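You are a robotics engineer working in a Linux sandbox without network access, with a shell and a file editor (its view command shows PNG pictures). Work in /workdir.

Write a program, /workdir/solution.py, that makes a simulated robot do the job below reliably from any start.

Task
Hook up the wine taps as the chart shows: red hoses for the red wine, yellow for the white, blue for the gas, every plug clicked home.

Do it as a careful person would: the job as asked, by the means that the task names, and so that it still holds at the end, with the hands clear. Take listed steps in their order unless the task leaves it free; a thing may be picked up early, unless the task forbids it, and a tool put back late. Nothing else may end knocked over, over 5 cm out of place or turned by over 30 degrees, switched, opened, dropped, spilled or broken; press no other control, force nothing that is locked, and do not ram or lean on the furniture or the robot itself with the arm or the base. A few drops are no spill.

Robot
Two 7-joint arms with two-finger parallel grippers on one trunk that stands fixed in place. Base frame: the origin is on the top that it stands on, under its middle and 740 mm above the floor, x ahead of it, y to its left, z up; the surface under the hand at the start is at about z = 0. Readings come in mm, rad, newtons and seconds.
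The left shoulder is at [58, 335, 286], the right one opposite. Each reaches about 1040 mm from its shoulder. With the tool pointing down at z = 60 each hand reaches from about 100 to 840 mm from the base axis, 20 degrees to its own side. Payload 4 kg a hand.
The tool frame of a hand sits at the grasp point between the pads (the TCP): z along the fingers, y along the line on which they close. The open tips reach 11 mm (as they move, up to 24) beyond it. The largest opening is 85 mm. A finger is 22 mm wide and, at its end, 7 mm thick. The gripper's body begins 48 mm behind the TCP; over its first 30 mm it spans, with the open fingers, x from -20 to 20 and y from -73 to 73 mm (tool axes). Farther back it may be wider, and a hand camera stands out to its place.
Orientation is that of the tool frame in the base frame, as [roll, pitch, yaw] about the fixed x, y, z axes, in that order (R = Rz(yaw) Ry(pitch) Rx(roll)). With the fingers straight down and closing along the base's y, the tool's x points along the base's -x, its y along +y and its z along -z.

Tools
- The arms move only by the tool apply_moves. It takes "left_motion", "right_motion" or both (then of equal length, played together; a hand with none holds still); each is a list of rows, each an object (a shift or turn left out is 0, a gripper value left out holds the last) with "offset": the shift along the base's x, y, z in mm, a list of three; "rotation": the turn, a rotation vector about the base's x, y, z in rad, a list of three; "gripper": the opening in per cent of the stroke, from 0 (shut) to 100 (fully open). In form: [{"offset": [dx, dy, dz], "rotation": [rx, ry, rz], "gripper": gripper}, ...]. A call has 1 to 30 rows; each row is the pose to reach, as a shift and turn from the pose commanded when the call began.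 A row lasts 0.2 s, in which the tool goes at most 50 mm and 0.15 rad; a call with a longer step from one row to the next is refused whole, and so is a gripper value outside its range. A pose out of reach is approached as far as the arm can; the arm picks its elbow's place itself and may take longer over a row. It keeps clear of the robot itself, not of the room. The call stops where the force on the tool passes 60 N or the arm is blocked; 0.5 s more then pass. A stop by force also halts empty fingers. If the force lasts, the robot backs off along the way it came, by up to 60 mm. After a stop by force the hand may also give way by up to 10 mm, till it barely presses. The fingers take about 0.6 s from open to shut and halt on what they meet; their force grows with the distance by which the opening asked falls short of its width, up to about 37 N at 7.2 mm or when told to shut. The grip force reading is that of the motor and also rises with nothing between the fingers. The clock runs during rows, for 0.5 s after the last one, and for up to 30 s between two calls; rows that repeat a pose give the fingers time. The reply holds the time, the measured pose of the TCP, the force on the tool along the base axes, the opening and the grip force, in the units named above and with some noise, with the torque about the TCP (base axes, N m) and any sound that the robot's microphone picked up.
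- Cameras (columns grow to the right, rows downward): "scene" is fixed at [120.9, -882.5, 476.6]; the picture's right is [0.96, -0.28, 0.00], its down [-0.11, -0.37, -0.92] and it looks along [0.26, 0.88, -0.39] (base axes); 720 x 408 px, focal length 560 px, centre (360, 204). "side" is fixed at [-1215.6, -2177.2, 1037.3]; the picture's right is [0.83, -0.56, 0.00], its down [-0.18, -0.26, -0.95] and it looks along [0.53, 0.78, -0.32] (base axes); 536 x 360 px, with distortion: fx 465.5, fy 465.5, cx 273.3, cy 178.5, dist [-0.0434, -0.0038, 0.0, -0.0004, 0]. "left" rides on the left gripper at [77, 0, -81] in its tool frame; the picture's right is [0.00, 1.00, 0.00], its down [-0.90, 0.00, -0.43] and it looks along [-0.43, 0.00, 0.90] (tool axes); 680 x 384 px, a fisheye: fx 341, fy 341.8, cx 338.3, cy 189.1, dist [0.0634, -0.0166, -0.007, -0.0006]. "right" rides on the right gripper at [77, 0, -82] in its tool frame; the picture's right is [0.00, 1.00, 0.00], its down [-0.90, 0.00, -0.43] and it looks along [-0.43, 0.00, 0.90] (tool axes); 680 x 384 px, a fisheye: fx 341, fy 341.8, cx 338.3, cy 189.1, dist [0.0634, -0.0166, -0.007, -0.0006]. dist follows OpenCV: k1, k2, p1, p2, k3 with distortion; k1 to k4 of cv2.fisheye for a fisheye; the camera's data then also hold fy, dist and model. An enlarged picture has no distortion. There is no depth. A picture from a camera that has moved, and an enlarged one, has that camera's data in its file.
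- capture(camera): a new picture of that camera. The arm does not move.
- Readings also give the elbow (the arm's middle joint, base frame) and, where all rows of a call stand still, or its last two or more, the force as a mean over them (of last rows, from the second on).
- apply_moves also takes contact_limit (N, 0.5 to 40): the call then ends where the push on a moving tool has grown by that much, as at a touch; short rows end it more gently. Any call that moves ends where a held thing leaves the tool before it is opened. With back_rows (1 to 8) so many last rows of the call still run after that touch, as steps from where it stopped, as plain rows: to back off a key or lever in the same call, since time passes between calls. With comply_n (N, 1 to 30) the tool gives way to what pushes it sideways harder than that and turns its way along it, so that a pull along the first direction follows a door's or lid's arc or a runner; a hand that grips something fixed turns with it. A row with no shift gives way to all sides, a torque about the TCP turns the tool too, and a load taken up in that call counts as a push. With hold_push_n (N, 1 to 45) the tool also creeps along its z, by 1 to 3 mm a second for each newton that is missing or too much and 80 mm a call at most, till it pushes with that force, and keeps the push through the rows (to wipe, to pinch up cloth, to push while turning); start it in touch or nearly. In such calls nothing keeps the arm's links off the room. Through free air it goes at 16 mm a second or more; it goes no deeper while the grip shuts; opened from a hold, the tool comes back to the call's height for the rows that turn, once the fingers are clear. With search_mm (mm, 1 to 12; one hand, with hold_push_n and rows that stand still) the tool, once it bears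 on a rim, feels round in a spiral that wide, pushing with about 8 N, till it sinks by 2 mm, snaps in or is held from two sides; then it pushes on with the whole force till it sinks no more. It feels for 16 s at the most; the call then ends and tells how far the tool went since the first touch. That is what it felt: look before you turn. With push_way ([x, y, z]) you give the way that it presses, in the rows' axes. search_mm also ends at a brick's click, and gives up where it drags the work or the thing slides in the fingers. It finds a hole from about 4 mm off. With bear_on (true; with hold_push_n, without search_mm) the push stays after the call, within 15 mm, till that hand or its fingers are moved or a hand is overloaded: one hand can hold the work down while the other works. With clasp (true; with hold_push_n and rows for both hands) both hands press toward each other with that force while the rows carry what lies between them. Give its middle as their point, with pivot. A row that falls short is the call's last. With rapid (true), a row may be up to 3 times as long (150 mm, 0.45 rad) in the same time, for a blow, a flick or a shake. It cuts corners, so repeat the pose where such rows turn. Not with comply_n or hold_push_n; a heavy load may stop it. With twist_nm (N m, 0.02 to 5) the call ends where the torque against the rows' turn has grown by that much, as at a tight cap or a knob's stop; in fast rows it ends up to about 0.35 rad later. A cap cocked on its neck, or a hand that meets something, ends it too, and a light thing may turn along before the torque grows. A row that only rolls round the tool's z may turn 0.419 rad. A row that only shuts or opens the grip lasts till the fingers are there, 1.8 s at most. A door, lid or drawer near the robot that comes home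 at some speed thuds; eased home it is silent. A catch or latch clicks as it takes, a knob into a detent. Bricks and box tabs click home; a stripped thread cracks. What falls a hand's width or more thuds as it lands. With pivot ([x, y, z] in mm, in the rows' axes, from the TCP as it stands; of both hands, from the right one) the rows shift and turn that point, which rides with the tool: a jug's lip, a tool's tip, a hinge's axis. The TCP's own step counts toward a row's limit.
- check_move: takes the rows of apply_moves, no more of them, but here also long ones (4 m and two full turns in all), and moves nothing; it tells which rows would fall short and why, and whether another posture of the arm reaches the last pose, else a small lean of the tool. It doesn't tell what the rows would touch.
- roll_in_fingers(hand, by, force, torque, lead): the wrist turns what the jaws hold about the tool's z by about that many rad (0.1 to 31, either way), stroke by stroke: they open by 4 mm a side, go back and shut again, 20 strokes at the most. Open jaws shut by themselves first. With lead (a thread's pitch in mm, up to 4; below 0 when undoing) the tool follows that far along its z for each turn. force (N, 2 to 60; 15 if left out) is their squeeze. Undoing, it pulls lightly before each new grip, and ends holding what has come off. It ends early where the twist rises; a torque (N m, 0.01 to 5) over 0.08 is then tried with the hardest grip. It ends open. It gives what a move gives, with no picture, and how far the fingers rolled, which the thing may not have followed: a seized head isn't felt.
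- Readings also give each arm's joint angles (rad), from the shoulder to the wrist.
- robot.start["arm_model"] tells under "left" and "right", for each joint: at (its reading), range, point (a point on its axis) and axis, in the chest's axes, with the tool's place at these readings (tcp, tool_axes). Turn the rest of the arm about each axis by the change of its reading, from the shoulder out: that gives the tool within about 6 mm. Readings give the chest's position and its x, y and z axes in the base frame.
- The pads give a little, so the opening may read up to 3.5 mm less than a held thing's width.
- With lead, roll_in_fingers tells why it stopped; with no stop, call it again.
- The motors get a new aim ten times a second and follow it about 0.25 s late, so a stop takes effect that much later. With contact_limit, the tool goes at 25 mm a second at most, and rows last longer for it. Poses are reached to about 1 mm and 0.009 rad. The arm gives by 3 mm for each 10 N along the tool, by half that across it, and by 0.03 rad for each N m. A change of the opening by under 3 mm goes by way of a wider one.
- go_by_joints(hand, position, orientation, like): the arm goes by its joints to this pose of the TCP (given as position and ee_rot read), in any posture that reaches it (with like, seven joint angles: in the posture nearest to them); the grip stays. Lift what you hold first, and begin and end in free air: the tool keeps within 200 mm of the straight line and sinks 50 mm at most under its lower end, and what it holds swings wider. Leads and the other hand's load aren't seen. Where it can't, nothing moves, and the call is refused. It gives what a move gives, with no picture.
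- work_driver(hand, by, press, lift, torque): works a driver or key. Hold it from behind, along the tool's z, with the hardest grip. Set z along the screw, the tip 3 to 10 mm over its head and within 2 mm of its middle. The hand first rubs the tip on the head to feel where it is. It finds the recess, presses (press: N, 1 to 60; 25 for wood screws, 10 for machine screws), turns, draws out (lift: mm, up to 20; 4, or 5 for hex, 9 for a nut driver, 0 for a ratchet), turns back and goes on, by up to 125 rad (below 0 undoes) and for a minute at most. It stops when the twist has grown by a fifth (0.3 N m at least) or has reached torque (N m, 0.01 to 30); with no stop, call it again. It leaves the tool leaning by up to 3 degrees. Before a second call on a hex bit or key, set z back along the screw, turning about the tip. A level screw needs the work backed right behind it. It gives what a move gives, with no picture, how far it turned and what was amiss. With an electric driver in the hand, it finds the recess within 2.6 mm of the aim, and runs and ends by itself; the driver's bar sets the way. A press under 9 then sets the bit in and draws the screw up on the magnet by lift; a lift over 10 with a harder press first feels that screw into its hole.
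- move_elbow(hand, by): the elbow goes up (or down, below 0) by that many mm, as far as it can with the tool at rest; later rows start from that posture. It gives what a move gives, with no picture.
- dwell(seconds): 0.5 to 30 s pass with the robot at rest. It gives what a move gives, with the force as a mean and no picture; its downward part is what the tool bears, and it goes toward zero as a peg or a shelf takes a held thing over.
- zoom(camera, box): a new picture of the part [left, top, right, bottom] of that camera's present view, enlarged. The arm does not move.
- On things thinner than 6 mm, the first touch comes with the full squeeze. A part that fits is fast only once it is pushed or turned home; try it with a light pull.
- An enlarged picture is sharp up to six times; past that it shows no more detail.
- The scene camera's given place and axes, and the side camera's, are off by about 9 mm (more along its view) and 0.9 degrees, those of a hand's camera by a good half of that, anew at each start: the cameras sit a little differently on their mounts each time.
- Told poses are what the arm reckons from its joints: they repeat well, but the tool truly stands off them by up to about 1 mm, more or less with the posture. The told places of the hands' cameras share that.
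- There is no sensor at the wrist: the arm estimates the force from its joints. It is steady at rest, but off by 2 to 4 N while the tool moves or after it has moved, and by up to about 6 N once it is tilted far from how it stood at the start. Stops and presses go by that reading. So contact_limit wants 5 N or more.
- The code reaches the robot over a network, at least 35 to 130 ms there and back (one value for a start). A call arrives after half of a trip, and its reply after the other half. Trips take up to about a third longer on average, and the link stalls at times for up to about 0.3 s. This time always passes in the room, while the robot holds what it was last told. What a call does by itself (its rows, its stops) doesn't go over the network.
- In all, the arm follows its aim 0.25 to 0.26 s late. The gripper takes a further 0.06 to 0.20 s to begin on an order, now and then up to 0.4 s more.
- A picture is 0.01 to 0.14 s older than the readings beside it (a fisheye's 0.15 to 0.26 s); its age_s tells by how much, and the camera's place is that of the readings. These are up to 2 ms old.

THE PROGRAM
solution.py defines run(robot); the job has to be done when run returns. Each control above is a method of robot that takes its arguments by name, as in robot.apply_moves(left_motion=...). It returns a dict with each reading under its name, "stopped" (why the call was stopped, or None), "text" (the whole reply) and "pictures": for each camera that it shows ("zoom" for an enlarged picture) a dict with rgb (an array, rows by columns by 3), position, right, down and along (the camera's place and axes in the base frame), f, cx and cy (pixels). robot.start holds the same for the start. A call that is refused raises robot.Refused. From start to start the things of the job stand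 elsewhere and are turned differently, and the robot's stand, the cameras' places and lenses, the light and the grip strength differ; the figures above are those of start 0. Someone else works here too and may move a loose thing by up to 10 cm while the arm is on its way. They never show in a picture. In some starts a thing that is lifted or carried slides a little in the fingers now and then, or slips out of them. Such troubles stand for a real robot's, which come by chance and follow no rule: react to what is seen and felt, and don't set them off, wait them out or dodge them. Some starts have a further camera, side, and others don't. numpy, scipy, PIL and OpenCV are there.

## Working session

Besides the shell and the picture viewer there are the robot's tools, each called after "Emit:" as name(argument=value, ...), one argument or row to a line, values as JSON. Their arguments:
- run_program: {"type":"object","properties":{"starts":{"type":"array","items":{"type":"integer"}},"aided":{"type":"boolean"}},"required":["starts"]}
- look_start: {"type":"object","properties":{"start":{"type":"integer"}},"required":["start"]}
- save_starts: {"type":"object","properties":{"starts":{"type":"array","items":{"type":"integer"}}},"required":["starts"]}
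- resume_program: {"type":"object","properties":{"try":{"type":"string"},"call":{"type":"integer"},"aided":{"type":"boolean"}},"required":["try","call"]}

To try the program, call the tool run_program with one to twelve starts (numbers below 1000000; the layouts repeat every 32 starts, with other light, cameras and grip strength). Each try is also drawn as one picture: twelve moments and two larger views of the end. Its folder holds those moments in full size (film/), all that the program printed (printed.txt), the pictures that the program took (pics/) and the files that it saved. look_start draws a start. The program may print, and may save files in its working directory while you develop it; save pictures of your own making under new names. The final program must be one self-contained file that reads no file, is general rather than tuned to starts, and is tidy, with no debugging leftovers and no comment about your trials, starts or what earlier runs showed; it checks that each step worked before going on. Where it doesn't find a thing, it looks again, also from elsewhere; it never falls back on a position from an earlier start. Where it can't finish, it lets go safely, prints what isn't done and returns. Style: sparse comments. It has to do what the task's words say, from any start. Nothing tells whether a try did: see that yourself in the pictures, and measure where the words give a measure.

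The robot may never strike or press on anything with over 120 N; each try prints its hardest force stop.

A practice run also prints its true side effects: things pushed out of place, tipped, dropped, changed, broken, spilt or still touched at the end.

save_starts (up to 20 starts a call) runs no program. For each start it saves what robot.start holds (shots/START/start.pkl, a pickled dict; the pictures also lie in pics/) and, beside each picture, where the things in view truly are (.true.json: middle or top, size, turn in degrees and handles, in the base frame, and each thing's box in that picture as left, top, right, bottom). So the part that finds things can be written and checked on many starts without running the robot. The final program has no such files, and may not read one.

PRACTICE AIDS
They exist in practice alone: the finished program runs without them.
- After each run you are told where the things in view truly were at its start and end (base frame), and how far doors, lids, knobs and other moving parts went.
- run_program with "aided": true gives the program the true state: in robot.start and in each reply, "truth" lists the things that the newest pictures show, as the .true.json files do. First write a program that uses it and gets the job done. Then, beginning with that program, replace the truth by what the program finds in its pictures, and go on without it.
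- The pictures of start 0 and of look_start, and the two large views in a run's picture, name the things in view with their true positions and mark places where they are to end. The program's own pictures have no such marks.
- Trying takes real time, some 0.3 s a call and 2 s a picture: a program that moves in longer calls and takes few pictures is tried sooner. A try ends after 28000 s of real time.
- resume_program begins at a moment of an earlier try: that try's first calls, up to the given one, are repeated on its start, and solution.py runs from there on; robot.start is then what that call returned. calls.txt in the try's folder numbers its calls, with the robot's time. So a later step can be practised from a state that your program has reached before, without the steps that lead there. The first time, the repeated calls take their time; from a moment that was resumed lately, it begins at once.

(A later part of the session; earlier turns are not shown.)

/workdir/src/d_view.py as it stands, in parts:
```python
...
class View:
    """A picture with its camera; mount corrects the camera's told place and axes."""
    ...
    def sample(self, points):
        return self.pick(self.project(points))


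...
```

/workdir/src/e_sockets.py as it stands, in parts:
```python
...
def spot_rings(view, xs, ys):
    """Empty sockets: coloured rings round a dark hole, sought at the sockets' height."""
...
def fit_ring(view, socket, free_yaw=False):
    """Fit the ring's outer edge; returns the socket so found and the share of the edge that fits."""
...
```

```bash
cd /workdir && cat src/c_arms.py src/d_view.py src/e_sockets.py src/harness.py src/x_survey.py
```

```text
# ---------------------------------------------------------------- arms

class Arms:
    """Moves to absolute poses and takes pictures with the hands' cameras."""

    def __init__(self, robot):
        self.robot = robot
        self.readings = dict(robot.start)
        self.aim = {hand: self.pose(hand) for hand in SIDE}
        self.mount = {hand: np.zeros(6) for hand in SIDE}
        self.heard = []
        self.still = False

    def call(self, name, **arguments):
        try:
            reply = getattr(self.robot, name)(**arguments)
        except self.robot.Refused as refusal:
            raise Setback(f'{name} was refused: {refusal}') from None
        if name != 'check_move':
            self.readings.update(reply)
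            self.heard += [line for line in reply['text'].splitlines() if line.startswith('heard')]
        return reply

    def pose(self, hand):
        return (np.array(self.readings[hand + '_position'], float),
                Rot.from_euler('xyz', self.readings[hand + '_ee_rot']).as_matrix())

    def width(self, hand):
        return self.readings[hand + '_grip_width']

    def rows(self, hand, poses):
        p0, R0 = self.aim[hand]
        return [{'offset': (p - p0).tolist(), 'rotation': Rot.from_matrix(R @ R0.T).as_rotvec().tolist()}
                for p, R in poses]

    def play(self, hand, rows, **options):
        self.still = False
        return self.call('apply_moves', **{hand + '_motion': rows}, **options)

    def try_move(self, hand, *poses, step=40.0, opening=None, **options):
        """Go through the poses; returns why the hand did not get there, or None."""
        path = route([self.aim[hand], *poses], step)
        for k in range(0, len(path), 24):
            part = path[k:k + 24]
            rows = self.rows(hand, part)
            if opening is not None:
                rows[0]['gripper'] = min(100.0, 100 * opening / STROKE)
            stopped = self.play(hand, rows, **options)['stopped']
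            if stopped or np.linalg.norm(self.pose(hand)[0] - part[-1][0]) > 8:
                self.aim[hand] = self.pose(hand)
                return stopped or 'the arm fell short'
            self.aim[hand] = part[-1]
        return None

    def move(self, hand, *poses, **options):
        stopped = self.try_move(hand, *poses, **options)
        if stopped:
            raise Setback(stopped)

    def settle(self, hand, where, within=0.6):
        """Go to a pose and trim away what the readings say is left over."""
        self.move(hand, where, step=15)
        for _ in range(3):
            error = where[0] - self.pose(hand)[0]
            if np.linalg.norm(error) < within:
                break
            self.move(hand, shifted(self.aim[hand], 0.8 * error))

    def can_follow(self, hand, poses):
        reply = self.call('check_move', **{hand + '_motion': self.rows(hand, poses)})
        return 'fall short' not in reply['text']

    def swing_to(self, hand, where, swivel=0.0):
        self.still = False
        reply = self.call('go_by_joints', hand=hand, position=where[0].tolist(),
                          orientation=Rot.from_matrix(where[1]).as_euler('xyz').tolist(),
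                          like=posture(hand, where, swivel).tolist())
        arrived = not reply['stopped'] and np.linalg.norm(self.pose(hand)[0] - where[0]) < 8
        self.aim[hand] = where if arrived else self.pose(hand)
        if not arrived:
            raise Setback(reply['stopped'] or 'the arm fell short')

    def grip(self, hand, opening):
        self.play(hand, [{'gripper': min(100.0, 100 * opening / STROKE)}])
        return self.width(hand)

    def look(self, hand, at=None, span=None):
        """A picture of the hand's camera, or an enlargement span mm wide around a point."""
        if not self.still:
            self.call('dwell', seconds=0.5)
            self.still = True
        if at is None:
            return View(self.call('capture', camera=hand)['pictures'][hand], self.mount[hand])
        view = self.view_from(hand, self.pose(hand))
        size = np.array(view.rgb.shape[1::-1])
        half = np.clip(view.f[0] * span / np.linalg.norm(at - view.p) / 2, 55, size[1] / 2)
        middle = np.clip(view.project(at), half, size - half)
        box = [int(round(v)) for v in (*(middle - half), *(middle + half))]
        return View(self.call('zoom', camera=hand, box=box)['pictures']['zoom'], self.mount[hand])

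    def view_from(self, hand, where):
        """The hand's camera as it would stand at a tool pose; only its geometry holds."""
        start = self.robot.start
        picture = dict(start['pictures'][hand])
        R = where[1] @ Rot.from_euler('xyz', start[hand + '_ee_rot']).as_matrix().T
        picture['position'] = where[0] + R @ (np.array(picture['position']) - start[hand + '_position'])
        for axis in ('right', 'down', 'along'):
            picture[axis] = R @ np.array(picture[axis])
        return View(picture, self.mount[hand])


# ---------------------------------------------------------------- pictures

class View:
    """A picture with its camera; mount corrects the camera's told place and axes."""

    def __init__(self, picture, mount):
        self.rgb = np.asarray(picture['rgb'])
        self.f = np.array([picture['f'], picture.get('fy', picture['f'])], float)
        self.c = np.array([picture['cx'], picture['cy']], float) - 0.5
        self.k = np.array(picture['dist'], float) if picture.get('model') == 'fisheye' else None
        self.told_p = np.array(picture['position'], float)
        self.told_R = np.column_stack([picture['right'], picture['down'], picture['along']]).astype(float)
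        self.remount(mount)

    def remount(self, mount):
        self.p = self.told_p + self.told_R @ mount[:3]
        self.R = self.told_R @ cv2.Rodrigues(np.radians(mount[3:]))[0]

    def bent(self, angle):
        return angle * (1 + angle**2 * np.polyval(self.k[::-1], angle**2))

    def project(self, points):
        q = (np.asarray(points, float) - self.p) @ self.R
        if self.k is None:
            return q[..., :2] / np.maximum(q[..., 2:], 1.0) * self.f + self.c
        r = np.maximum(np.hypot(q[..., 0], q[..., 1]), 1e-9)
        angle = np.arctan2(r, q[..., 2])
        return q[..., :2] * (np.where(angle < 1.25, self.bent(angle), 9) / r)[..., None] * self.f + self.c

    def ray(self, pixels):
        xy = (np.asarray(pixels, float) - self.c) / self.f
        if self.k is not None:
            r = np.maximum(np.hypot(xy[..., 0], xy[..., 1]), 1e-9)
            angles = np.linspace(0, 1.25, 2000)
            xy = xy * (np.tan(np.interp(r, self.bent(angles), angles)) / r)[..., None]
        return np.concatenate([xy, np.ones_like(xy[..., :1])], -1) @ self.R.T

    def hit(self, pixels, point, normal=UP):
        d = self.ray(pixels)
        return self.p + d * (((point - self.p) @ normal) / (d @ normal))[..., None]

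    def pick(self, pixels, image=None):
        pixels = np.asarray(pixels, np.float32)
        return cv2.remap(self.rgb if image is None else image, pixels[..., 0], pixels[..., 1], cv2.INTER_LINEAR)

    def sample(self, points):
        return self.pick(self.project(points))


def tint(rgb, colour):
    r, g, b = np.moveaxis(np.asarray(rgb, np.float32), -1, 0)
    if colour == 'red':
        return r - np.maximum(g, b) - np.abs(g - b)
    if colour == 'yellow':
        return np.minimum(r, 1.25 * g) - b - 2 * np.maximum(g - r, 0)
    return b - r - np.maximum(g - b, 0)


def painted(rgb, colour, strict=1.0):
    share = {'red': 0.38, 'yellow': 0.52, 'blue': 0.30}[colour] * strict
    return tint(rgb, colour) > share * np.asarray(rgb).max(-1) + 5


def falling_edge(profiles):
    """Where each column of profiles drops most, to a fraction of a row, and how steeply."""
    drop = -np.gradient(ndimage.gaussian_filter1d(profiles, 2.5, axis=0, mode='nearest'), axis=0)
    peak = np.clip(drop.argmax(0), 5, len(drop) - 6)
    near = np.arange(-5, 6)[:, None]
    weight = np.maximum(drop[peak + near, np.arange(drop.shape[1])], 1e-6) ** 2
    return peak + (weight * near).sum(0) / weight.sum(0), drop.max(0)


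# ---------------------------------------------------------------- sockets and chart

def circle(radius, count, yaw=0.0):
    a = np.arange(count) * 2 * np.pi / count
    return np.multiply.outer(radius, np.outer(np.cos(a), heading(yaw + 90)) + np.outer(np.sin(a), UP))


def spot_rings(view, xs, ys):
    """Empty sockets: coloured rings round a dark hole, sought at the sockets' height."""
    x, y = np.meshgrid(xs, ys, indexing='ij')
    grid = np.dstack([x, y, np.full_like(x, SOCKET_Z)])
    hole = view.sample(grid)
    inner = np.array([view.sample(grid + d) for d in circle(9.3, 10)])
    outer = np.array([view.sample(grid + d) for d in circle(18.0, 10)])
    dark = hole.max(-1) < 0.65 * inner.max(-1).mean(0)
    found = []
    for colour in COLOURS:
        ring = tint(inner, colour)
        step = np.minimum(np.sort(ring - tint(outer, colour), 0)[2], np.sort(ring, 0)[2] - tint(hole, colour))
        score = step / (np.abs(ring.mean(0)) + 15) * dark * (painted(inner, colour).sum(0) >= 8)
        score = ndimage.gaussian_filter(np.maximum(score, 0), 0.7)
        peaks = (score > 0.12) & (score == ndimage.maximum_filter(score, 15))
        found += [Socket(colour, centre) for centre in grid[peaks]]
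    return found


def fit_ring(view, socket, free_yaw=False):
    """Fit the ring's outer edge; returns the socket so found and the share of the edge that fits."""
    radii = np.arange(8.0, 20.0, 0.1)
    centre, yaw = socket.centre, socket.yaw
    for _ in range(3):
        row, _ = falling_edge(tint(view.sample(centre + circle(radii, 90, yaw)), socket.colour))
        pixels = view.project(centre + (radii[0] + 0.1 * row)[:, None] * circle(1.0, 90, yaw))

        def misfit(v):
            middle = np.array([v[0], v[1], SOCKET_Z])
            edge = view.hit(pixels, middle, heading(v[3]))
            return np.append(np.linalg.norm(edge - middle, axis=1) - v[2],
                             (v[3] - socket.yaw) * (0.01 if free_yaw else 3.0))

        fit = least_squares(misfit, [*centre[:2], RING_R, yaw], loss='cauchy', f_scale=0.25)
        centre, yaw = np.array([*fit.x[:2], SOCKET_Z]), fit.x[3]
    share = (np.abs(fit.fun[:-1]) < 0.6).mean() if abs(fit.x[2] - RING_R) < 1.8 else 0.0
    return Socket(socket.colour, centre, yaw), share


def sight_rings(view):
    spots = spot_rings(view, np.arange(280.0, 540.0, 2), view.p[1] + np.arange(-300, 300, 1.5))
    fits = [fit_ring(view, spot) for spot in spots]
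    return [(view, ring.colour, view.project(ring.centre)) for ring, share in fits if share > 0.8]


def adjust(sightings):
    """Solve for the camera's mount and the sockets' places from many sightings of their rings."""
    sockets, index = [], []
    for view, colour, pixel in sightings:
        centre = view.hit(pixel, SOCKET_Z * UP)
        same = [k for k, s in enumerate(sockets) if s.colour == colour and np.linalg.norm(s.centre - centre) < 45]
        if not same:
            sockets.append(Socket(colour, centre))
        index.append(same[0] if same else len(sockets) - 1)
    views = {view for view, _, _ in sightings}

    def misfit(v):
        for view in views:
            view.remount(v[:6])
        places = np.column_stack([v[6:].reshape(-1, 2), np.full(len(sockets), SOCKET_Z)])
        errors = [view.project(places[k]) - pixel for (view, _, pixel), k in zip(sightings, index)]
        return np.concatenate([*errors, v[:3] * 0.03, v[3:6] * 0.5])

    guess = np.concatenate([np.zeros(6), *(s.centre[:2] for s in sockets)])
    fit = least_squares(misfit, guess, loss='soft_l1', f_scale=0.6)
    error = np.median(np.abs(misfit(fit.x)[:-6]))
    for socket, place in zip(sockets, fit.x[6:].reshape(-1, 2)):
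        socket.centre = np.array([*place, SOCKET_Z])
    return fit.x[:6], sorted(sockets, key=lambda s: -s.centre[1]), error



# ======== development harness
_run = run
def run(robot):
    import sys, json, time, traceback, pickle
    out = sys.stdout
    sys.stdout = open('log.txt', 'w', buffering=1)
    np.set_printoptions(precision=1, suppress=True, linewidth=200)
    calls = open('calls_full.txt', 'w', buffering=1)
    class Spy:
        start = robot.start; Refused = robot.Refused; n = 0; clock = 0
        def __getattr__(self, name):
            def f(**kw):
                Spy.n += 1
                try: r = getattr(robot, name)(**kw)
                except robot.Refused as e:
                    print(f'  [{Spy.n}] REFUSED {name} {e}'); raise
                h = kw.get('hand') or kw.get('camera') or ('left' if 'left_motion' in kw else 'right' if 'right_motion' in kw else None)
                Spy.clock = r.get('clock', Spy.clock)
                notes = [l for l in r['text'].split('\n') if not l.startswith(('left_', 'right_', 'chest', 'clock', 'left joints', 'right joints', 'head', 'taken', 'every row')) and 'f, cx and cy' not in l]
                s = f'[{Spy.n}] t={Spy.clock} {name} {h} ' + ' '.join(f'{k}={v}' for k, v in kw.items() if k in ('contact_limit', 'hold_push_n', 'search_mm', 'box'))
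                if h and h + '_position' in r:
                    s += f" p={r[h+'_position']} rpy={r[h+'_ee_rot']} F={r[h+'_contact_force']} w={r[h+'_grip_width']} g={r[h+'_grasp_force']} q={r[h+'_joint angles']}"
                calls.write(s + ' ' + ' | '.join(notes) + '\n')
                if notes: print(f'  [{Spy.n}] t={Spy.clock}', name, ' | '.join(n[:130] for n in notes))
                if r.get('pictures'):
                    pic = list(r['pictures'].values())[0]
                    job = JOB[0] if JOB else None
                    cv2.imwrite(f'p{Spy.n:04d}.png', pic['rgb'][:, :, ::-1])
                    pickle.dump(dict(pic={k: v for k, v in pic.items() if k != 'rgb'}, hand=h, truth=r.get('truth'), tag=sys._getframe(3).f_code.co_name,
                                     mount=job.arms.mount[h].copy(), pose=job.arms.pose(h), width=job.arms.width(h),
                                     sockets=[(s.colour, s.centre, s.yaw, s.filled) for s in job.sockets]), open(f'p{Spy.n:04d}.pkl', 'wb'))
                    Spy.truth = r.get('truth')
                return r
            return f
    JOB = []
    init = Job.__init__
    def spy_init(self, *a): init(self, *a); JOB.append(self)
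    Job.__init__ = spy_init
    globals()['SPY'] = Spy
    t0 = time.time(); c0 = time.process_time()
    try:
        _run(Spy())
    except Exception:
        traceback.print_exc(file=sys.stdout); traceback.print_exc(file=out)
    print('END real', round(time.time() - t0), 'cpu', round(time.process_time() - c0), 'calls', Spy.n, 'clock', Spy.clock)
    sys.stdout = out
    lines = open('log.txt').read().split('\n')
    print('\n'.join(l[:150] for l in lines if l.startswith(('Done', 'Not done', 'END'))))
def dbg(*a):
    print(f'  [{SPY.n}]', *a)

class Job:
    def __init__(self, robot):
        self.arms = Arms(robot); self.sockets = []
def park_pose(hand):
    p, R = pose(380, 330 * SIDE[hand], 650, 0, 45)
    return p, R @ turn(2, -50 * SIDE[hand])
def run(robot):
    job = Job(robot); a = job.arms
    for h in SIDE:
        p, R = a.pose(h); a.move(h, (np.array([290, p[1], 430.]), R))
    for h in SIDE: a.swing_to(h, park_pose(h)); print(posture(h, park_pose(h)))
    h = 'right'; seen = []
    a.swing_to(h, pose(260, -200, 300, 0, 10))
    for y in (-200, 0, 220):
        a.move(h, pose(260, y, 300, 0, 10)); seen += sight_rings(a.look(h))
    m, S, e = adjust(seen); print(m, e, [(s.colour[0], s.centre) for s in S])
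    x, y, _ = np.median([s.centre for s in S], axis=0); y = S[4].centre[1]
    a.move(h, pose(x - 110, y, 380, 0, 35)); a.look(h); a.look(h, np.array([x + 220, y, 180]), 460)
    for w in (pose(x - 105, y, 160, 0, 25), pose(x - 95, y - 25, 130, 30, 20), pose(x - 95, y + 60, 130, -30, 20), pose(x - 50, y, 130), pose(x - 115, y, 110, 0, 40)):
        print(strain(h, [a.aim[h], w]))
        a.move(h, w); seen += sight_rings(a.look(h))
    m, S, e = adjust(seen); print(m, e, [(s.colour[0], s.centre) for s in S])
    a.mount[h] = m; job.sockets = S
    a.move(h, pose(x - 100, y, 280))
    for yy in (200, 0, -200):
        w = pose(x - 105, y + yy, 290, 0, -15); print(strain(h, [a.aim[h], w]))
        if not a.try_move(h, w): a.look(h)
```

Emit:
run_program(
  starts=[0,4,5,8,10,12,24],
  aided=true,
)

```text
start 0: the program ran to its end; ended at 22 s after 14 calls; force stops 0; side effects: none; picture: runs/008_start0/film.png
truly, at the start (base frame, mm): red hose middle [240.0, 197.0, 4.0]; red plug middle [348.0, 256.0, 9.0], turned -85.0 degrees; red plug middle [355.0, 156.0, 9.0], turned -85.0 degrees; yellow hose middle [168.0, 84.0, 6.0]; yellow plug middle [277.0, 135.0, 9.0], turned -89.0 degrees; yellow plug middle [283.0, 48.0, 9.0], turned -85.0 degrees; red hose middle [249.0, 31.0, 4.0]; red plug middle [356.0, 92.0, 9.0], turned -84.0 degrees; red plug middle [365.0, -7.0, 9.0], turned -85.0 degrees; yellow hose middle [202.0, -95.0, 6.0]; yellow plug middle [321.0, -67.0, 9.0], turned -102.0 degrees; yellow plug middle [300.0, -175.0, 9.0], turned -106.0 degrees; blue hose middle [230.0, -211.0, 4.0]; blue plug middle [345.0, -123.0, 9.0], turned -90.0 degrees; blue plug middle [348.0, -296.0, 9.0], turned -89.0 degrees; white wine box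 middle [483.0, 211.0, 110.0], turned -89.0 degrees
truly, at the end (base frame, mm): red hose middle [240.0, 197.0, 4.0]; red plug middle [348.0, 256.0, 9.0], turned -85.0 degrees; red plug middle [355.0, 156.0, 9.0], turned -85.0 degrees; yellow hose middle [168.0, 84.0, 6.0]; yellow plug middle [277.0, 135.0, 9.0], turned -89.0 degrees; yellow plug middle [283.0, 48.0, 9.0], turned -85.0 degrees; red hose middle [249.0, 31.0, 4.0]; red plug middle [356.0, 92.0, 9.0], turned -84.0 degrees; red plug middle [365.0, -7.0, 9.0], turned -85.0 degrees; yellow hose middle [202.0, -95.0, 6.0]; yellow plug middle [321.0, -67.0, 9.0], turned -102.0 degrees; yellow plug middle [300.0, -175.0, 9.0], turned -106.0 degrees; blue hose middle [230.0, -211.0, 4.0]; blue plug middle [345.0, -123.0, 9.0], turned -90.0 degrees; blue plug middle [348.0, -296.0, 9.0], turned -89.0 degrees; white wine box middle [483.0, 211.0, 110.0], turned -89.0 degrees
Traceback (most recent call last):
  File "solution.py", line 472, in run
    _run(Spy())
    ~~~~^^^^^^^
  File "solution.py", line 418, in run
    x, y, _ = np.median([s.centre for s in S], axis=0); y = S[4].centre[1]
                                                            ~^^^
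IndexError: list index out of range
END real 16 cpu 1 calls 14 clock 21.9

start 4: the program ran to its end; ended at 28 s after 19 calls; force stops 0; side effects: none; picture: runs/008_start4/film.png
truly, at the start (base frame, mm): red hose middle [142.0, 219.0, 4.0]; red plug middle [261.0, 249.0, 9.0], turned -100.0 degrees; red plug middle [244.0, 151.0, 9.0], turned -100.0 degrees; yellow hose middle [224.0, 29.0, 6.0]; yellow plug middle [296.0, 117.0, 9.0], turned -66.0 degrees; yellow plug middle [347.0, 50.0, 9.0], turned -59.0 degrees; red hose middle [234.0, 19.0, 4.0]; red plug middle [355.0, 72.0, 9.0], turned -87.0 degrees; red plug middle [335.0, -48.0, 9.0], turned -96.0 degrees; yellow hose middle [233.0, -154.0, 4.0]; yellow plug middle [339.0, -94.0, 9.0], turned -85.0 degrees; yellow plug middle [348.0, -193.0, 9.0], turned -85.0 degrees; blue hose middle [202.0, -377.0, 4.0]; blue plug middle [294.0, -266.0, 9.0], turned -76.0 degrees; blue plug middle [336.0, -431.0, 9.0], turned -76.0 degrees; white wine box middle [490.0, 213.0, 110.0], turned -92.0 degrees
truly, at the end (base frame, mm): red hose middle [142.0, 219.0, 4.0]; red plug middle [261.0, 249.0, 9.0], turned -100.0 degrees; red plug middle [244.0, 151.0, 9.0], turned -100.0 degrees; yellow hose middle [224.0, 29.0, 6.0]; yellow plug middle [296.0, 117.0, 9.0], turned -66.0 degrees; yellow plug middle [347.0, 50.0, 9.0], turned -59.0 degrees; red hose middle [234.0, 19.0, 4.0]; red plug middle [355.0, 72.0, 9.0], turned -87.0 degrees; red plug middle [335.0, -48.0, 9.0], turned -96.0 degrees; yellow hose middle [233.0, -154.0, 4.0]; yellow plug middle [339.0, -94.0, 9.0], turned -85.0 degrees; yellow plug middle [348.0, -193.0, 9.0], turned -85.0 degrees; blue hose middle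 [202.0, -377.0, 4.0]; blue plug middle [294.0, -266.0, 9.0], turned -76.0 degrees; blue plug middle [336.0, -431.0, 9.0], turned -76.0 degrees
Traceback (most recent call last):
  File "solution.py", line 472, in run
    _run(Spy())
    ~~~~^^^^^^^
  File "solution.py", line 422, in run
    a.move(h, w); seen += sight_rings(a.look(h))
    ~~~~~~^^^^^^
  File "solution.py", line 198, in move
    raise Setback(stopped)
<run_path>.Setback: the arm fell short
END real 24 cpu 1 calls 19 clock 27.9

start 5: the program ran to its end; ended at 25 s after 19 calls; force stops 0; side effects: none; picture: runs/008_start5/film.png
truly, at the start (base frame, mm): red hose middle [228.0, 372.0, 4.0]; red plug middle [350.0, 364.0, 9.0], turned -118.0 degrees; red plug middle [303.0, 275.0, 9.0], turned -118.0 degrees; yellow hose middle [197.0, 113.0, 4.0]; yellow plug middle [264.0, 215.0, 9.0], turned -57.0 degrees; yellow plug middle [318.0, 131.0, 9.0], turned -57.0 degrees; red hose middle [203.0, -29.0, 8.0]; red plug middle [308.0, 15.0, 8.0], turned -88.0 degrees; red plug middle [308.0, -10.0, 9.0], turned -58.0 degrees; yellow hose middle [249.0, -132.0, 4.0]; yellow plug middle [353.0, -77.0, 9.0], turned -88.0 degrees; yellow plug middle [368.0, -174.0, 9.0], turned -87.0 degrees; blue hose middle [147.0, -127.0, 7.0]; blue plug middle [277.0, -95.0, 9.0], turned -113.0 degrees; blue plug middle [242.0, -226.0, 9.0], turned -100.0 degrees; white wine box middle [487.0, 217.0, 110.0], turned -90.0 degrees
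truly, at the end (base frame, mm): red hose middle [228.0, 372.0, 4.0]; red plug middle [350.0, 364.0, 9.0], turned -118.0 degrees; red plug middle [303.0, 275.0, 9.0], turned -118.0 degrees; yellow hose middle [197.0, 113.0, 4.0]; yellow plug middle [264.0, 215.0, 9.0], turned -57.0 degrees; yellow plug middle [318.0, 131.0, 9.0], turned -57.0 degrees; red hose middle [203.0, -29.0, 8.0]; red plug middle [308.0, 15.0, 8.0], turned -88.0 degrees; red plug middle [308.0, -10.0, 9.0], turned -58.0 degrees; yellow hose middle [249.0, -132.0, 4.0]; yellow plug middle [353.0, -77.0, 9.0], turned -88.0 degrees; yellow plug middle [368.0, -174.0, 9.0], turned -87.0 degrees; blue hose middle [147.0, -127.0, 7.0]; blue plug middle [277.0, -95.0, 9.0], turned -113.0 degrees; blue plug middle [242.0, -226.0, 9.0], turned -100.0 degrees
Traceback (most recent call last):
  File "solution.py", line 472, in run
    _run(Spy())
    ~~~~^^^^^^^
  File "solution.py", line 422, in run
    a.move(h, w); seen += sight_rings(a.look(h))
    ~~~~~~^^^^^^
  File "solution.py", line 198, in move
    raise Setback(stopped)
<run_path>.Setback: the arm fell short
END real 20 cpu 1 calls 19 clock 25.1

start 8: the program ran to its end; ended at 22 s after 14 calls; force stops 0; side effects: none; picture: runs/008_start8/film.png
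truly, at the start (base frame, mm): red hose middle [230.0, 404.0, 4.0]; red plug middle [338.0, 460.0, 9.0], turned -87.0 degrees; red plug middle [344.0, 360.0, 9.0], turned -87.0 degrees; yellow hose middle [246.0, 167.0, 4.0]; yellow plug middle [356.0, 217.0, 9.0], turned -89.0 degrees; yellow plug middle [359.0, 125.0, 9.0], turned -87.0 degrees; red hose middle [250.0, 220.0, 5.0]; red plug middle [361.0, 258.0, 8.0], turned -94.0 degrees; red plug middle [360.0, 197.0, 9.0], turned -77.0 degrees; yellow hose middle [195.0, -60.0, 4.0]; yellow plug middle [289.0, 18.0, 9.0], turned -74.0 degrees; yellow plug middle [316.0, -78.0, 9.0], turned -74.0 degrees; blue hose middle [231.0, -308.0, 4.0]; blue plug middle [301.0, -181.0, 9.0], turned -65.0 degrees; blue plug middle [374.0, -335.0, 9.0], turned -65.0 degrees; white wine box middle [498.0, 320.0, 110.0], turned -90.0 degrees
truly, at the end (base frame, mm): red hose middle [230.0, 404.0, 4.0]; red plug middle [338.0, 460.0, 9.0], turned -87.0 degrees; red plug middle [344.0, 360.0, 9.0], turned -87.0 degrees; yellow hose middle [246.0, 167.0, 4.0]; yellow plug middle [356.0, 217.0, 9.0], turned -89.0 degrees; yellow plug middle [359.0, 125.0, 9.0], turned -87.0 degrees; red hose middle [250.0, 220.0, 5.0]; red plug middle [361.0, 258.0, 8.0], turned -94.0 degrees; red plug middle [360.0, 197.0, 9.0], turned -77.0 degrees; yellow hose middle [195.0, -60.0, 4.0]; yellow plug middle [289.0, 18.0, 9.0], turned -74.0 degrees; yellow plug middle [316.0, -78.0, 9.0], turned -74.0 degrees; blue hose middle [231.0, -308.0, 4.0]; blue plug middle [301.0, -181.0, 9.0], turned -65.0 degrees; blue plug middle [374.0, -335.0, 9.0], turned -65.0 degrees; white wine box middle [498.0, 320.0, 110.0], turned -90.0 degrees
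Traceback (most recent call last):
  File "solution.py", line 472, in run
    _run(Spy())
    ~~~~^^^^^^^
  File "solution.py", line 418, in run
    x, y, _ = np.median([s.centre for s in S], axis=0); y = S[4].centre[1]
                                                            ~^^^
IndexError: list index out of range
END real 17 cpu 1 calls 14 clock 22.2

start 10: the program ran to its end; ended at 41 s after 19 calls; force stops 0; side effects: none; picture: runs/008_start10/film.png
truly, at the start (base frame, mm): red hose middle [212.0, 281.0, 4.0]; red plug middle [322.0, 334.0, 9.0], turned -88.0 degrees; red plug middle [325.0, 234.0, 9.0], turned -88.0 degrees; yellow hose middle [156.0, 128.0, 4.0]; yellow plug middle [267.0, 178.0, 9.0], turned -90.0 degrees; yellow plug middle [268.0, 79.0, 9.0], turned -90.0 degrees; red hose middle [248.0, 73.0, 5.0]; red plug middle [351.0, 139.0, 9.0], turned -81.0 degrees; red plug middle [367.0, 41.0, 8.0], turned -82.0 degrees; yellow hose middle [226.0, 11.0, 6.0]; yellow plug middle [335.0, 77.0, 9.0], turned -88.0 degrees; yellow plug middle [337.0, -23.0, 9.0], turned -89.0 degrees; blue hose middle [216.0, -257.0, 4.0]; blue plug middle [344.0, -190.0, 9.0], turned -98.0 degrees; blue plug middle [319.0, -358.0, 9.0], turned -98.0 degrees; red wine box middle [498.0, 385.0, 110.0], turned -90.0 degrees
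truly, at the end (base frame, mm): red hose middle [212.0, 281.0, 4.0]; red plug middle [322.0, 334.0, 9.0], turned -88.0 degrees; red plug middle [325.0, 234.0, 9.0], turned -88.0 degrees; yellow hose middle [156.0, 128.0, 4.0]; yellow plug middle [267.0, 178.0, 9.0], turned -90.0 degrees; yellow plug middle [268.0, 79.0, 9.0], turned -90.0 degrees; red hose middle [248.0, 73.0, 5.0]; red plug middle [351.0, 139.0, 9.0], turned -81.0 degrees; red plug middle [367.0, 41.0, 8.0], turned -82.0 degrees; yellow hose middle [226.0, 11.0, 6.0]; yellow plug middle [335.0, 77.0, 9.0], turned -88.0 degrees; yellow plug middle [337.0, -23.0, 9.0], turned -89.0 degrees; blue hose middle [216.0, -257.0, 4.0]; blue plug middle [344.0, -190.0, 9.0], turned -98.0 degrees; blue plug middle [319.0, -358.0, 9.0], turned -98.0 degrees
Traceback (most recent call last):
  File "solution.py", line 472, in run
    _run(Spy())
    ~~~~^^^^^^^
  File "solution.py", line 422, in run
    a.move(h, w); seen += sight_rings(a.look(h))
    ~~~~~~^^^^^^
  File "solution.py", line 198, in move
    raise Setback(stopped)
<run_path>.Setback: the arm fell short
END real 34 cpu 1 calls 19 clock 40.8

start 12: the program ran to its end; ended at 33 s after 14 calls; force stops 0; side effects: none; picture: runs/008_start12/film.png
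truly, at the start (base frame, mm): red hose middle [213.0, 210.0, 4.0]; red plug middle [327.0, 257.0, 9.0], turned -92.0 degrees; red plug middle [323.0, 157.0, 9.0], turned -92.0 degrees; yellow hose middle [209.0, 52.0, 4.0]; yellow plug middle [315.0, 114.0, 9.0], turned -84.0 degrees; yellow plug middle [326.0, 15.0, 9.0], turned -84.0 degrees; red hose middle [256.0, -89.0, 4.0]; red plug middle [372.0, -46.0, 9.0], turned -94.0 degrees; red plug middle [363.0, -147.0, 9.0], turned -92.0 degrees; yellow hose middle [179.0, -98.0, 6.0]; yellow plug middle [295.0, -116.0, 9.0], turned -123.0 degrees; yellow plug middle [260.0, -187.0, 9.0], turned -115.0 degrees; blue hose middle [231.0, -433.0, 4.0]; blue plug middle [333.0, -331.0, 9.0], turned -81.0 degrees; blue plug middle [360.0, -499.0, 9.0], turned -81.0 degrees; white wine box middle [493.0, 102.0, 110.0], turned -90.0 degrees
truly, at the end (base frame, mm): red hose middle [213.0, 210.0, 4.0]; red plug middle [327.0, 257.0, 9.0], turned -92.0 degrees; red plug middle [323.0, 157.0, 9.0], turned -92.0 degrees; yellow hose middle [209.0, 52.0, 4.0]; yellow plug middle [315.0, 114.0, 9.0], turned -84.0 degrees; yellow plug middle [326.0, 15.0, 9.0], turned -84.0 degrees; red hose middle [256.0, -89.0, 4.0]; red plug middle [372.0, -46.0, 9.0], turned -94.0 degrees; red plug middle [363.0, -147.0, 9.0], turned -92.0 degrees; yellow hose middle [179.0, -98.0, 6.0]; yellow plug middle [295.0, -116.0, 9.0], turned -123.0 degrees; yellow plug middle [260.0, -187.0, 9.0], turned -115.0 degrees; blue hose middle [231.0, -433.0, 4.0]; blue plug middle [333.0, -331.0, 9.0], turned -81.0 degrees; blue plug middle [360.0, -499.0, 9.0], turned -81.0 degrees; red wine box middle [497.0, 235.0, 110.0], turned -90.0 degrees
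Traceback (most recent call last):
  File "solution.py", line 472, in run
    _run(Spy())
    ~~~~^^^^^^^
  File "solution.py", line 418, in run
    x, y, _ = np.median([s.centre for s in S], axis=0); y = S[4].centre[1]
                                                            ~^^^
IndexError: list index out of range
END real 22 cpu 1 calls 14 clock 33.0

start 24: the program ran to its end; ended at 41 s after 19 calls; force stops 0; side effects: none; picture: runs/008_start24/film.png
truly, at the start (base frame, mm): red hose middle [166.0, 227.0, 4.0]; red plug middle [256.0, 309.0, 9.0], turned -71.0 degrees; red plug middle [288.0, 215.0, 9.0], turned -71.0 degrees; yellow hose middle [251.0, 116.0, 4.0]; yellow plug middle [361.0, 164.0, 8.0], turned -92.0 degrees; yellow plug middle [364.0, 64.0, 9.0], turned -92.0 degrees; red hose middle [325.0, 203.0, 17.0]; red plug middle [348.0, 107.0, 9.0], turned 33.0 degrees; red plug middle [323.0, 93.0, 9.0], turned -17.0 degrees; yellow hose middle [235.0, -26.0, 4.0]; yellow plug middle [355.0, -33.0, 9.0], turned -118.0 degrees; yellow plug middle [313.0, -121.0, 9.0], turned -117.0 degrees; blue hose middle [242.0, -314.0, 4.0]; blue plug middle [344.0, -212.0, 9.0], turned -81.0 degrees; blue plug middle [371.0, -379.0, 9.0], turned -81.0 degrees; white wine box middle [498.0, 270.0, 110.0], turned -90.0 degrees
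truly, at the end (base frame, mm): red hose middle [166.0, 227.0, 4.0]; red plug middle [256.0, 309.0, 9.0], turned -71.0 degrees; red plug middle [288.0, 215.0, 9.0], turned -71.0 degrees; yellow hose middle [251.0, 116.0, 4.0]; yellow plug middle [361.0, 164.0, 8.0], turned -92.0 degrees; yellow plug middle [364.0, 64.0, 9.0], turned -92.0 degrees; red hose middle [325.0, 203.0, 17.0]; red plug middle [348.0, 107.0, 9.0], turned 33.0 degrees; red plug middle [323.0, 93.0, 9.0], turned -17.0 degrees; yellow hose middle [235.0, -26.0, 4.0]; yellow plug middle [355.0, -33.0, 9.0], turned -118.0 degrees; yellow plug middle [313.0, -121.0, 9.0], turned -117.0 degrees; blue hose middle [242.0, -314.0, 4.0]; blue plug middle [344.0, -212.0, 9.0], turned -81.0 degrees; blue plug middle [371.0, -379.0, 9.0], turned -81.0 degrees
Traceback (most recent call last):
  File "solution.py", line 472, in run
    _run(Spy())
    ~~~~^^^^^^^
  File "solution.py", line 422, in run
    a.move(h, w); seen += sight_rings(a.look(h))
    ~~~~~~^^^^^^
  File "solution.py", line 198, in move
    raise Setback(stopped)
<run_path>.Setback: the arm fell short
END real 32 cpu 1 calls 19 clock 40.7
```

```bash
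cd /workdir/runs && for s in 0 4 12; do echo == $s; cut -c1-260 008_start$s/log.txt | head -20; done; ls 008_start4; cut -c1-330 008_start4/calls_full.txt | tail -8
```

```text
== 0
[ 0.  -0.4 -0.   1.3  0.   1.4  2.3]
[-0.  -0.4  0.   1.3 -0.   1.4  2.3]
[ 0.  -4.6  6.5  0.1  0.   0.2] 0.1178259600110465 [('y', array([395.5, 210.7,  45. ])), ('y', array([409.7,  55.7,  45. ])), ('y', array([409.9, -44.3,  45. ])), ('y', array([ 410. , -271.4,   45. ]))]
Traceback (most recent call last):
  File "solution.py", line 472, in run
    _run(Spy())
    ~~~~^^^^^^^
  File "solution.py", line 418, in run
    x, y, _ = np.median([s.centre for s in S], axis=0); y = S[4].centre[1]
                                                            ~^^^
IndexError: list index out of range
END real 16 cpu 1 calls 14 clock 21.9
== 4
[ 0.  -0.4 -0.   1.3  0.   1.4  2.3]
[-0.  -0.4  0.   1.3 -0.   1.4  2.3]
[-0.1 -2.3  3.1  0.1 -0.   0.1] 0.06426947508664682 [('y', array([397.7, 206. ,  45. ])), ('r', array([405.7,  95.7,  45. ])), ('y', array([405.7,  45.6,  45. ])), ('y', array([405.7, -54.4,  45. ])), ('r', array([ 406. , -217.3,   45. ])), ('y', array([ 406. 
inf
  [19] t=27.9 apply_moves right hand out of reach, approached as far as the arm can: row 6 (row 6: joint 4 at its end (1 is at the shoulder); short by 34.0 
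Traceback (most recent call last):
  File "solution.py", line 472, in run
    _run(Spy())
    ~~~~^^^^^^^
  File "solution.py", line 422, in run
    a.move(h, w); seen += sight_rings(a.look(h))
    ~~~~~~^^^^^^
  File "solution.py", line 198, in move
    raise Setback(stopped)
<run_path>.Setback: the arm fell short
END real 24 cpu 1 calls 19 clock 27.9
== 12
[ 0.  -0.4 -0.   1.3  0.   1.4  2.3]
[-0.  -0.4  0.   1.3 -0.   1.4  2.3]
[ 0.   1.5 -2.  -0.   0.4  0.2] 0.03598376348433874 [('y', array([412.3,  99.1,  45. ])), ('y', array([417.1, -47.2,  45. ])), ('y', array([ 417. , -147.1,   45. ])), ('y', array([ 417. , -374.1,   45. ]))]
Traceback (most recent call last):
  File "solution.py", line 472, in run
    _run(Spy())
    ~~~~^^^^^^^
  File "solution.py", line 418, in run
    x, y, _ = np.median([s.centre for s in S], axis=0); y = S[4].centre[1]
                                                            ~^^^
IndexError: list index out of range
END real 22 cpu 1 calls 14 clock 33.0
calls.txt
calls_full.txt
film
film.png
log.txt
p0008.pkl
p0008.png
p0011.pkl
p0011.png
p0014.pkl
p0014.png
p0017.pkl
p0017.png
p0018.pkl
p0018.png
pics
printed.txt
solution.py
[12] t=18.7 apply_moves right  p=[259.8, 219.6, 299.3] rpy=[-3.138, 0.174, 3.141] F=[0.7, -1.4, 2.8] w=85.1 g=0.0 q=[1.19, 0.672, -0.269, 0.96, 0.339, 1.506, 1.723] 
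[13] t=19.8 dwell None  
[14] t=19.8 capture right  
[15] t=23.8 apply_moves right  p=[296.3, -217.1, 379.9] rpy=[3.141, 0.613, 3.14] F=[-0.5, -1.5, 2.7] w=85.1 g=0.0 q=[0.97, -0.456, -0.056, 2.121, 0.532, 1.185, 1.984] 
[16] t=24.9 dwell None  
[17] t=24.9 capture right  
[18] t=24.9 zoom right box=[178, 46, 497, 365] 
[19] t=27.9 apply_moves right  p=[300.6, -216.7, 194.4] rpy=[-3.14, 0.459, 3.14] F=[0.1, -1.8, 3.6] w=85.1 g=0.0 q=[0.382, -0.145, -0.377, 2.525, 0.588, 0.483, 1.887] right hand out of reach, approached as far as the arm can: row 6 (row 6: joint 4 at its end (1 is at the shoulder); short by 34.0 mm and 0.035 rad)
```

```bash
cd /workdir/runs && python3 -c "
import cv2,numpy as np
ims=[cv2.imread(f'008_start{s}/p00{n:02d}.png') for s,n in ((0,11),(12,11),(4,11),(4,17))]
cv2.imwrite('/workdir/tmp/m.png',np.vstack([np.hstack(ims[:2]),np.hstack(ims[2:])]))"
```

```text
(no output)
```

View /workdir/tmp/m.png

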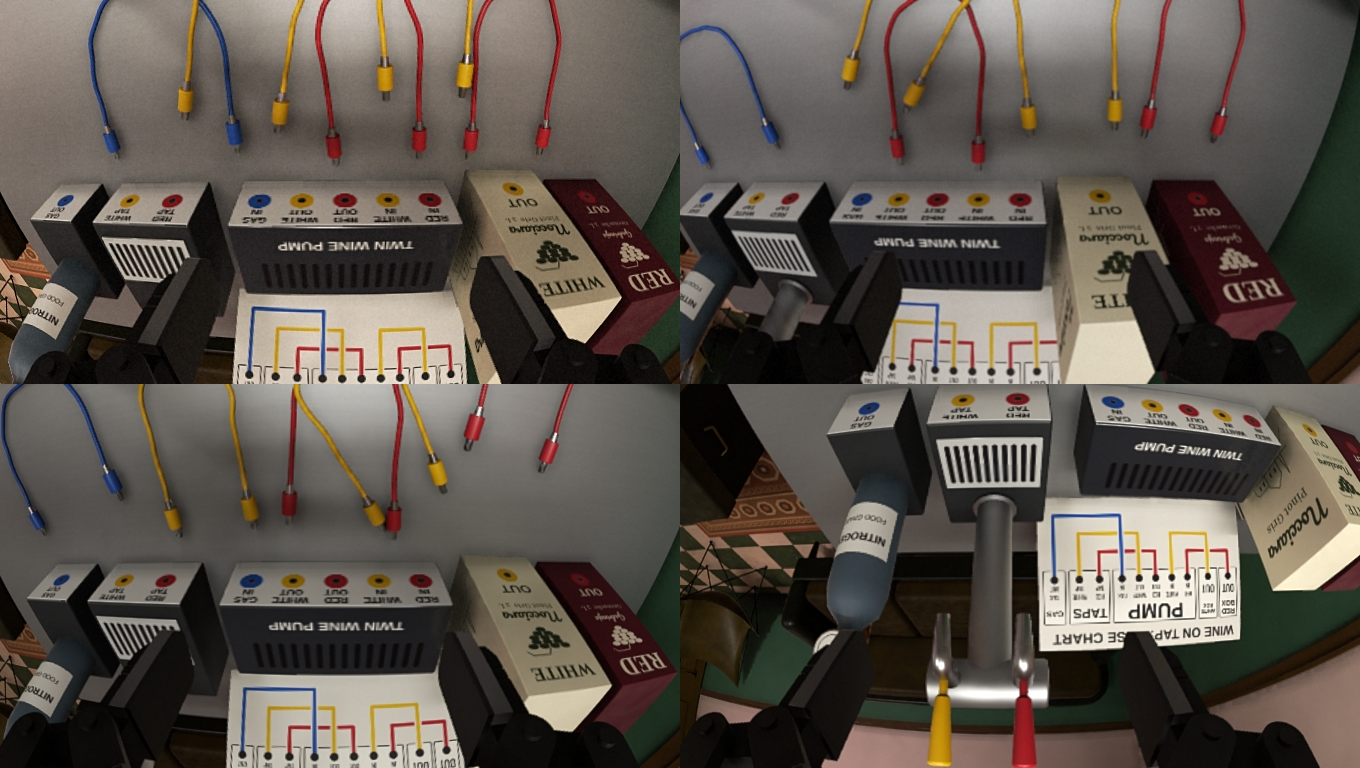

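```bash
cd /workdir && cat > off.py <<'EOF'
import glob, pickle, sys, os
src = ''.join(open(f).read() for f in sorted(glob.glob('/workdir/src/[a-w]_*.py')))
exec(compile(src, 'src', 'exec'), globals())
np.set_printoptions(precision=1, suppress=True, linewidth=200)
def load(path, mount=None):
    d = pickle.load(open(path[:-4] + '.pkl', 'rb'))
    pic = dict(d['pic']); pic['rgb'] = cv2.imread(path[:-4] + '.png')[:, :, ::-1].copy()
    v = View(pic, d['mount'] if mount is None else mount); v.d = d
    return v
def save(name, rgb): cv2.imwrite('/workdir/tmp/' + name, np.ascontiguousarray(np.asarray(rgb).astype(np.uint8)[:, :, ::-1]))
EOF
cat > tmp/t1.py <<'EOF'
exec(open('/workdir/off.py').read())
tiles=[]
for s in (0,12,4,8):
    v = load(f'runs/008_start{s}/p0011.png')
    spots = spot_rings(v, np.arange(280.0, 540.0, 2), v.p[1] + np.arange(-300, 300, 1.5))
    print(s, [(x.colour[0], x.centre[:2], round(fit_ring(v,x)[1],2)) for x in spots])
    y,z=np.meshgrid(np.arange(380,-420,-0.5),np.arange(80,10,-0.5))
    tiles.append(v.sample(np.dstack([np.full_like(y,412),y,z])))
save('m.png',np.vstack(tiles))
EOF
python3 tmp/t1.py
```

```text
0 [('r', array([416.,   6.]), np.float64(0.69)), ('r', array([416., 108.]), np.float64(0.62)), ('r', array([ 418. , -214.5]), np.float64(0.69)), ('y', array([400. , 214.5]), np.float64(0.94)), ('y', array([416., -45.]), np.float64(0.9)), ('y', array([416.,  57.]), np.float64(0.98)), ('y', array([ 418., -279.]), np.float64(0.88)), ('b', array([418. , -97.5]), np.float64(0.49))]
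12 [('r', array([414. , -99.3]), np.float64(0.59)), ('r', array([414. ,  -0.3]), np.float64(0.64)), ('r', array([414. , 226.2]), np.float64(0.41)), ('y', array([410. ,  95.7]), np.float64(0.9)), ('y', array([414. , -49.8]), np.float64(0.89)), ('y', array([ 416. , -150.3]), np.float64(0.91)), ('b', array([ 416. , -199.8]), np.float64(0.64))]
4 [('r', array([408. ,  -3.9]), np.float64(0.8)), ('r', array([408. ,  96.6]), np.float64(0.78)), ('r', array([ 410. , -221.4]), np.float64(0.73)), ('y', array([400. , 207.6]), np.float64(0.86)), ('y', array([ 410. , -285.9]), np.float64(0.79)), ('y', array([410. , -54.9]), np.float64(0.9)), ('y', array([410. ,  47.1]), np.float64(0.92)), ('b', array([ 410. , -105.9]), np.float64(0.71))]
8 [('r', array([408. , 107.8]), np.float64(0.66)), ('r', array([408. , 209.8]), np.float64(0.48)), ('r', array([ 410. , -105.2]), np.float64(0.71)), ('y', array([408. ,  58.3]), np.float64(0.91)), ('y', array([408. , 158.8]), np.float64(0.92)), ('y', array([ 412. , -171.2]), np.float64(0.76)), ('b', array([410. ,   8.8]), np.float64(0.71)), ('b', array([ 412. , -288.2]), np.float64(0.49))]
```

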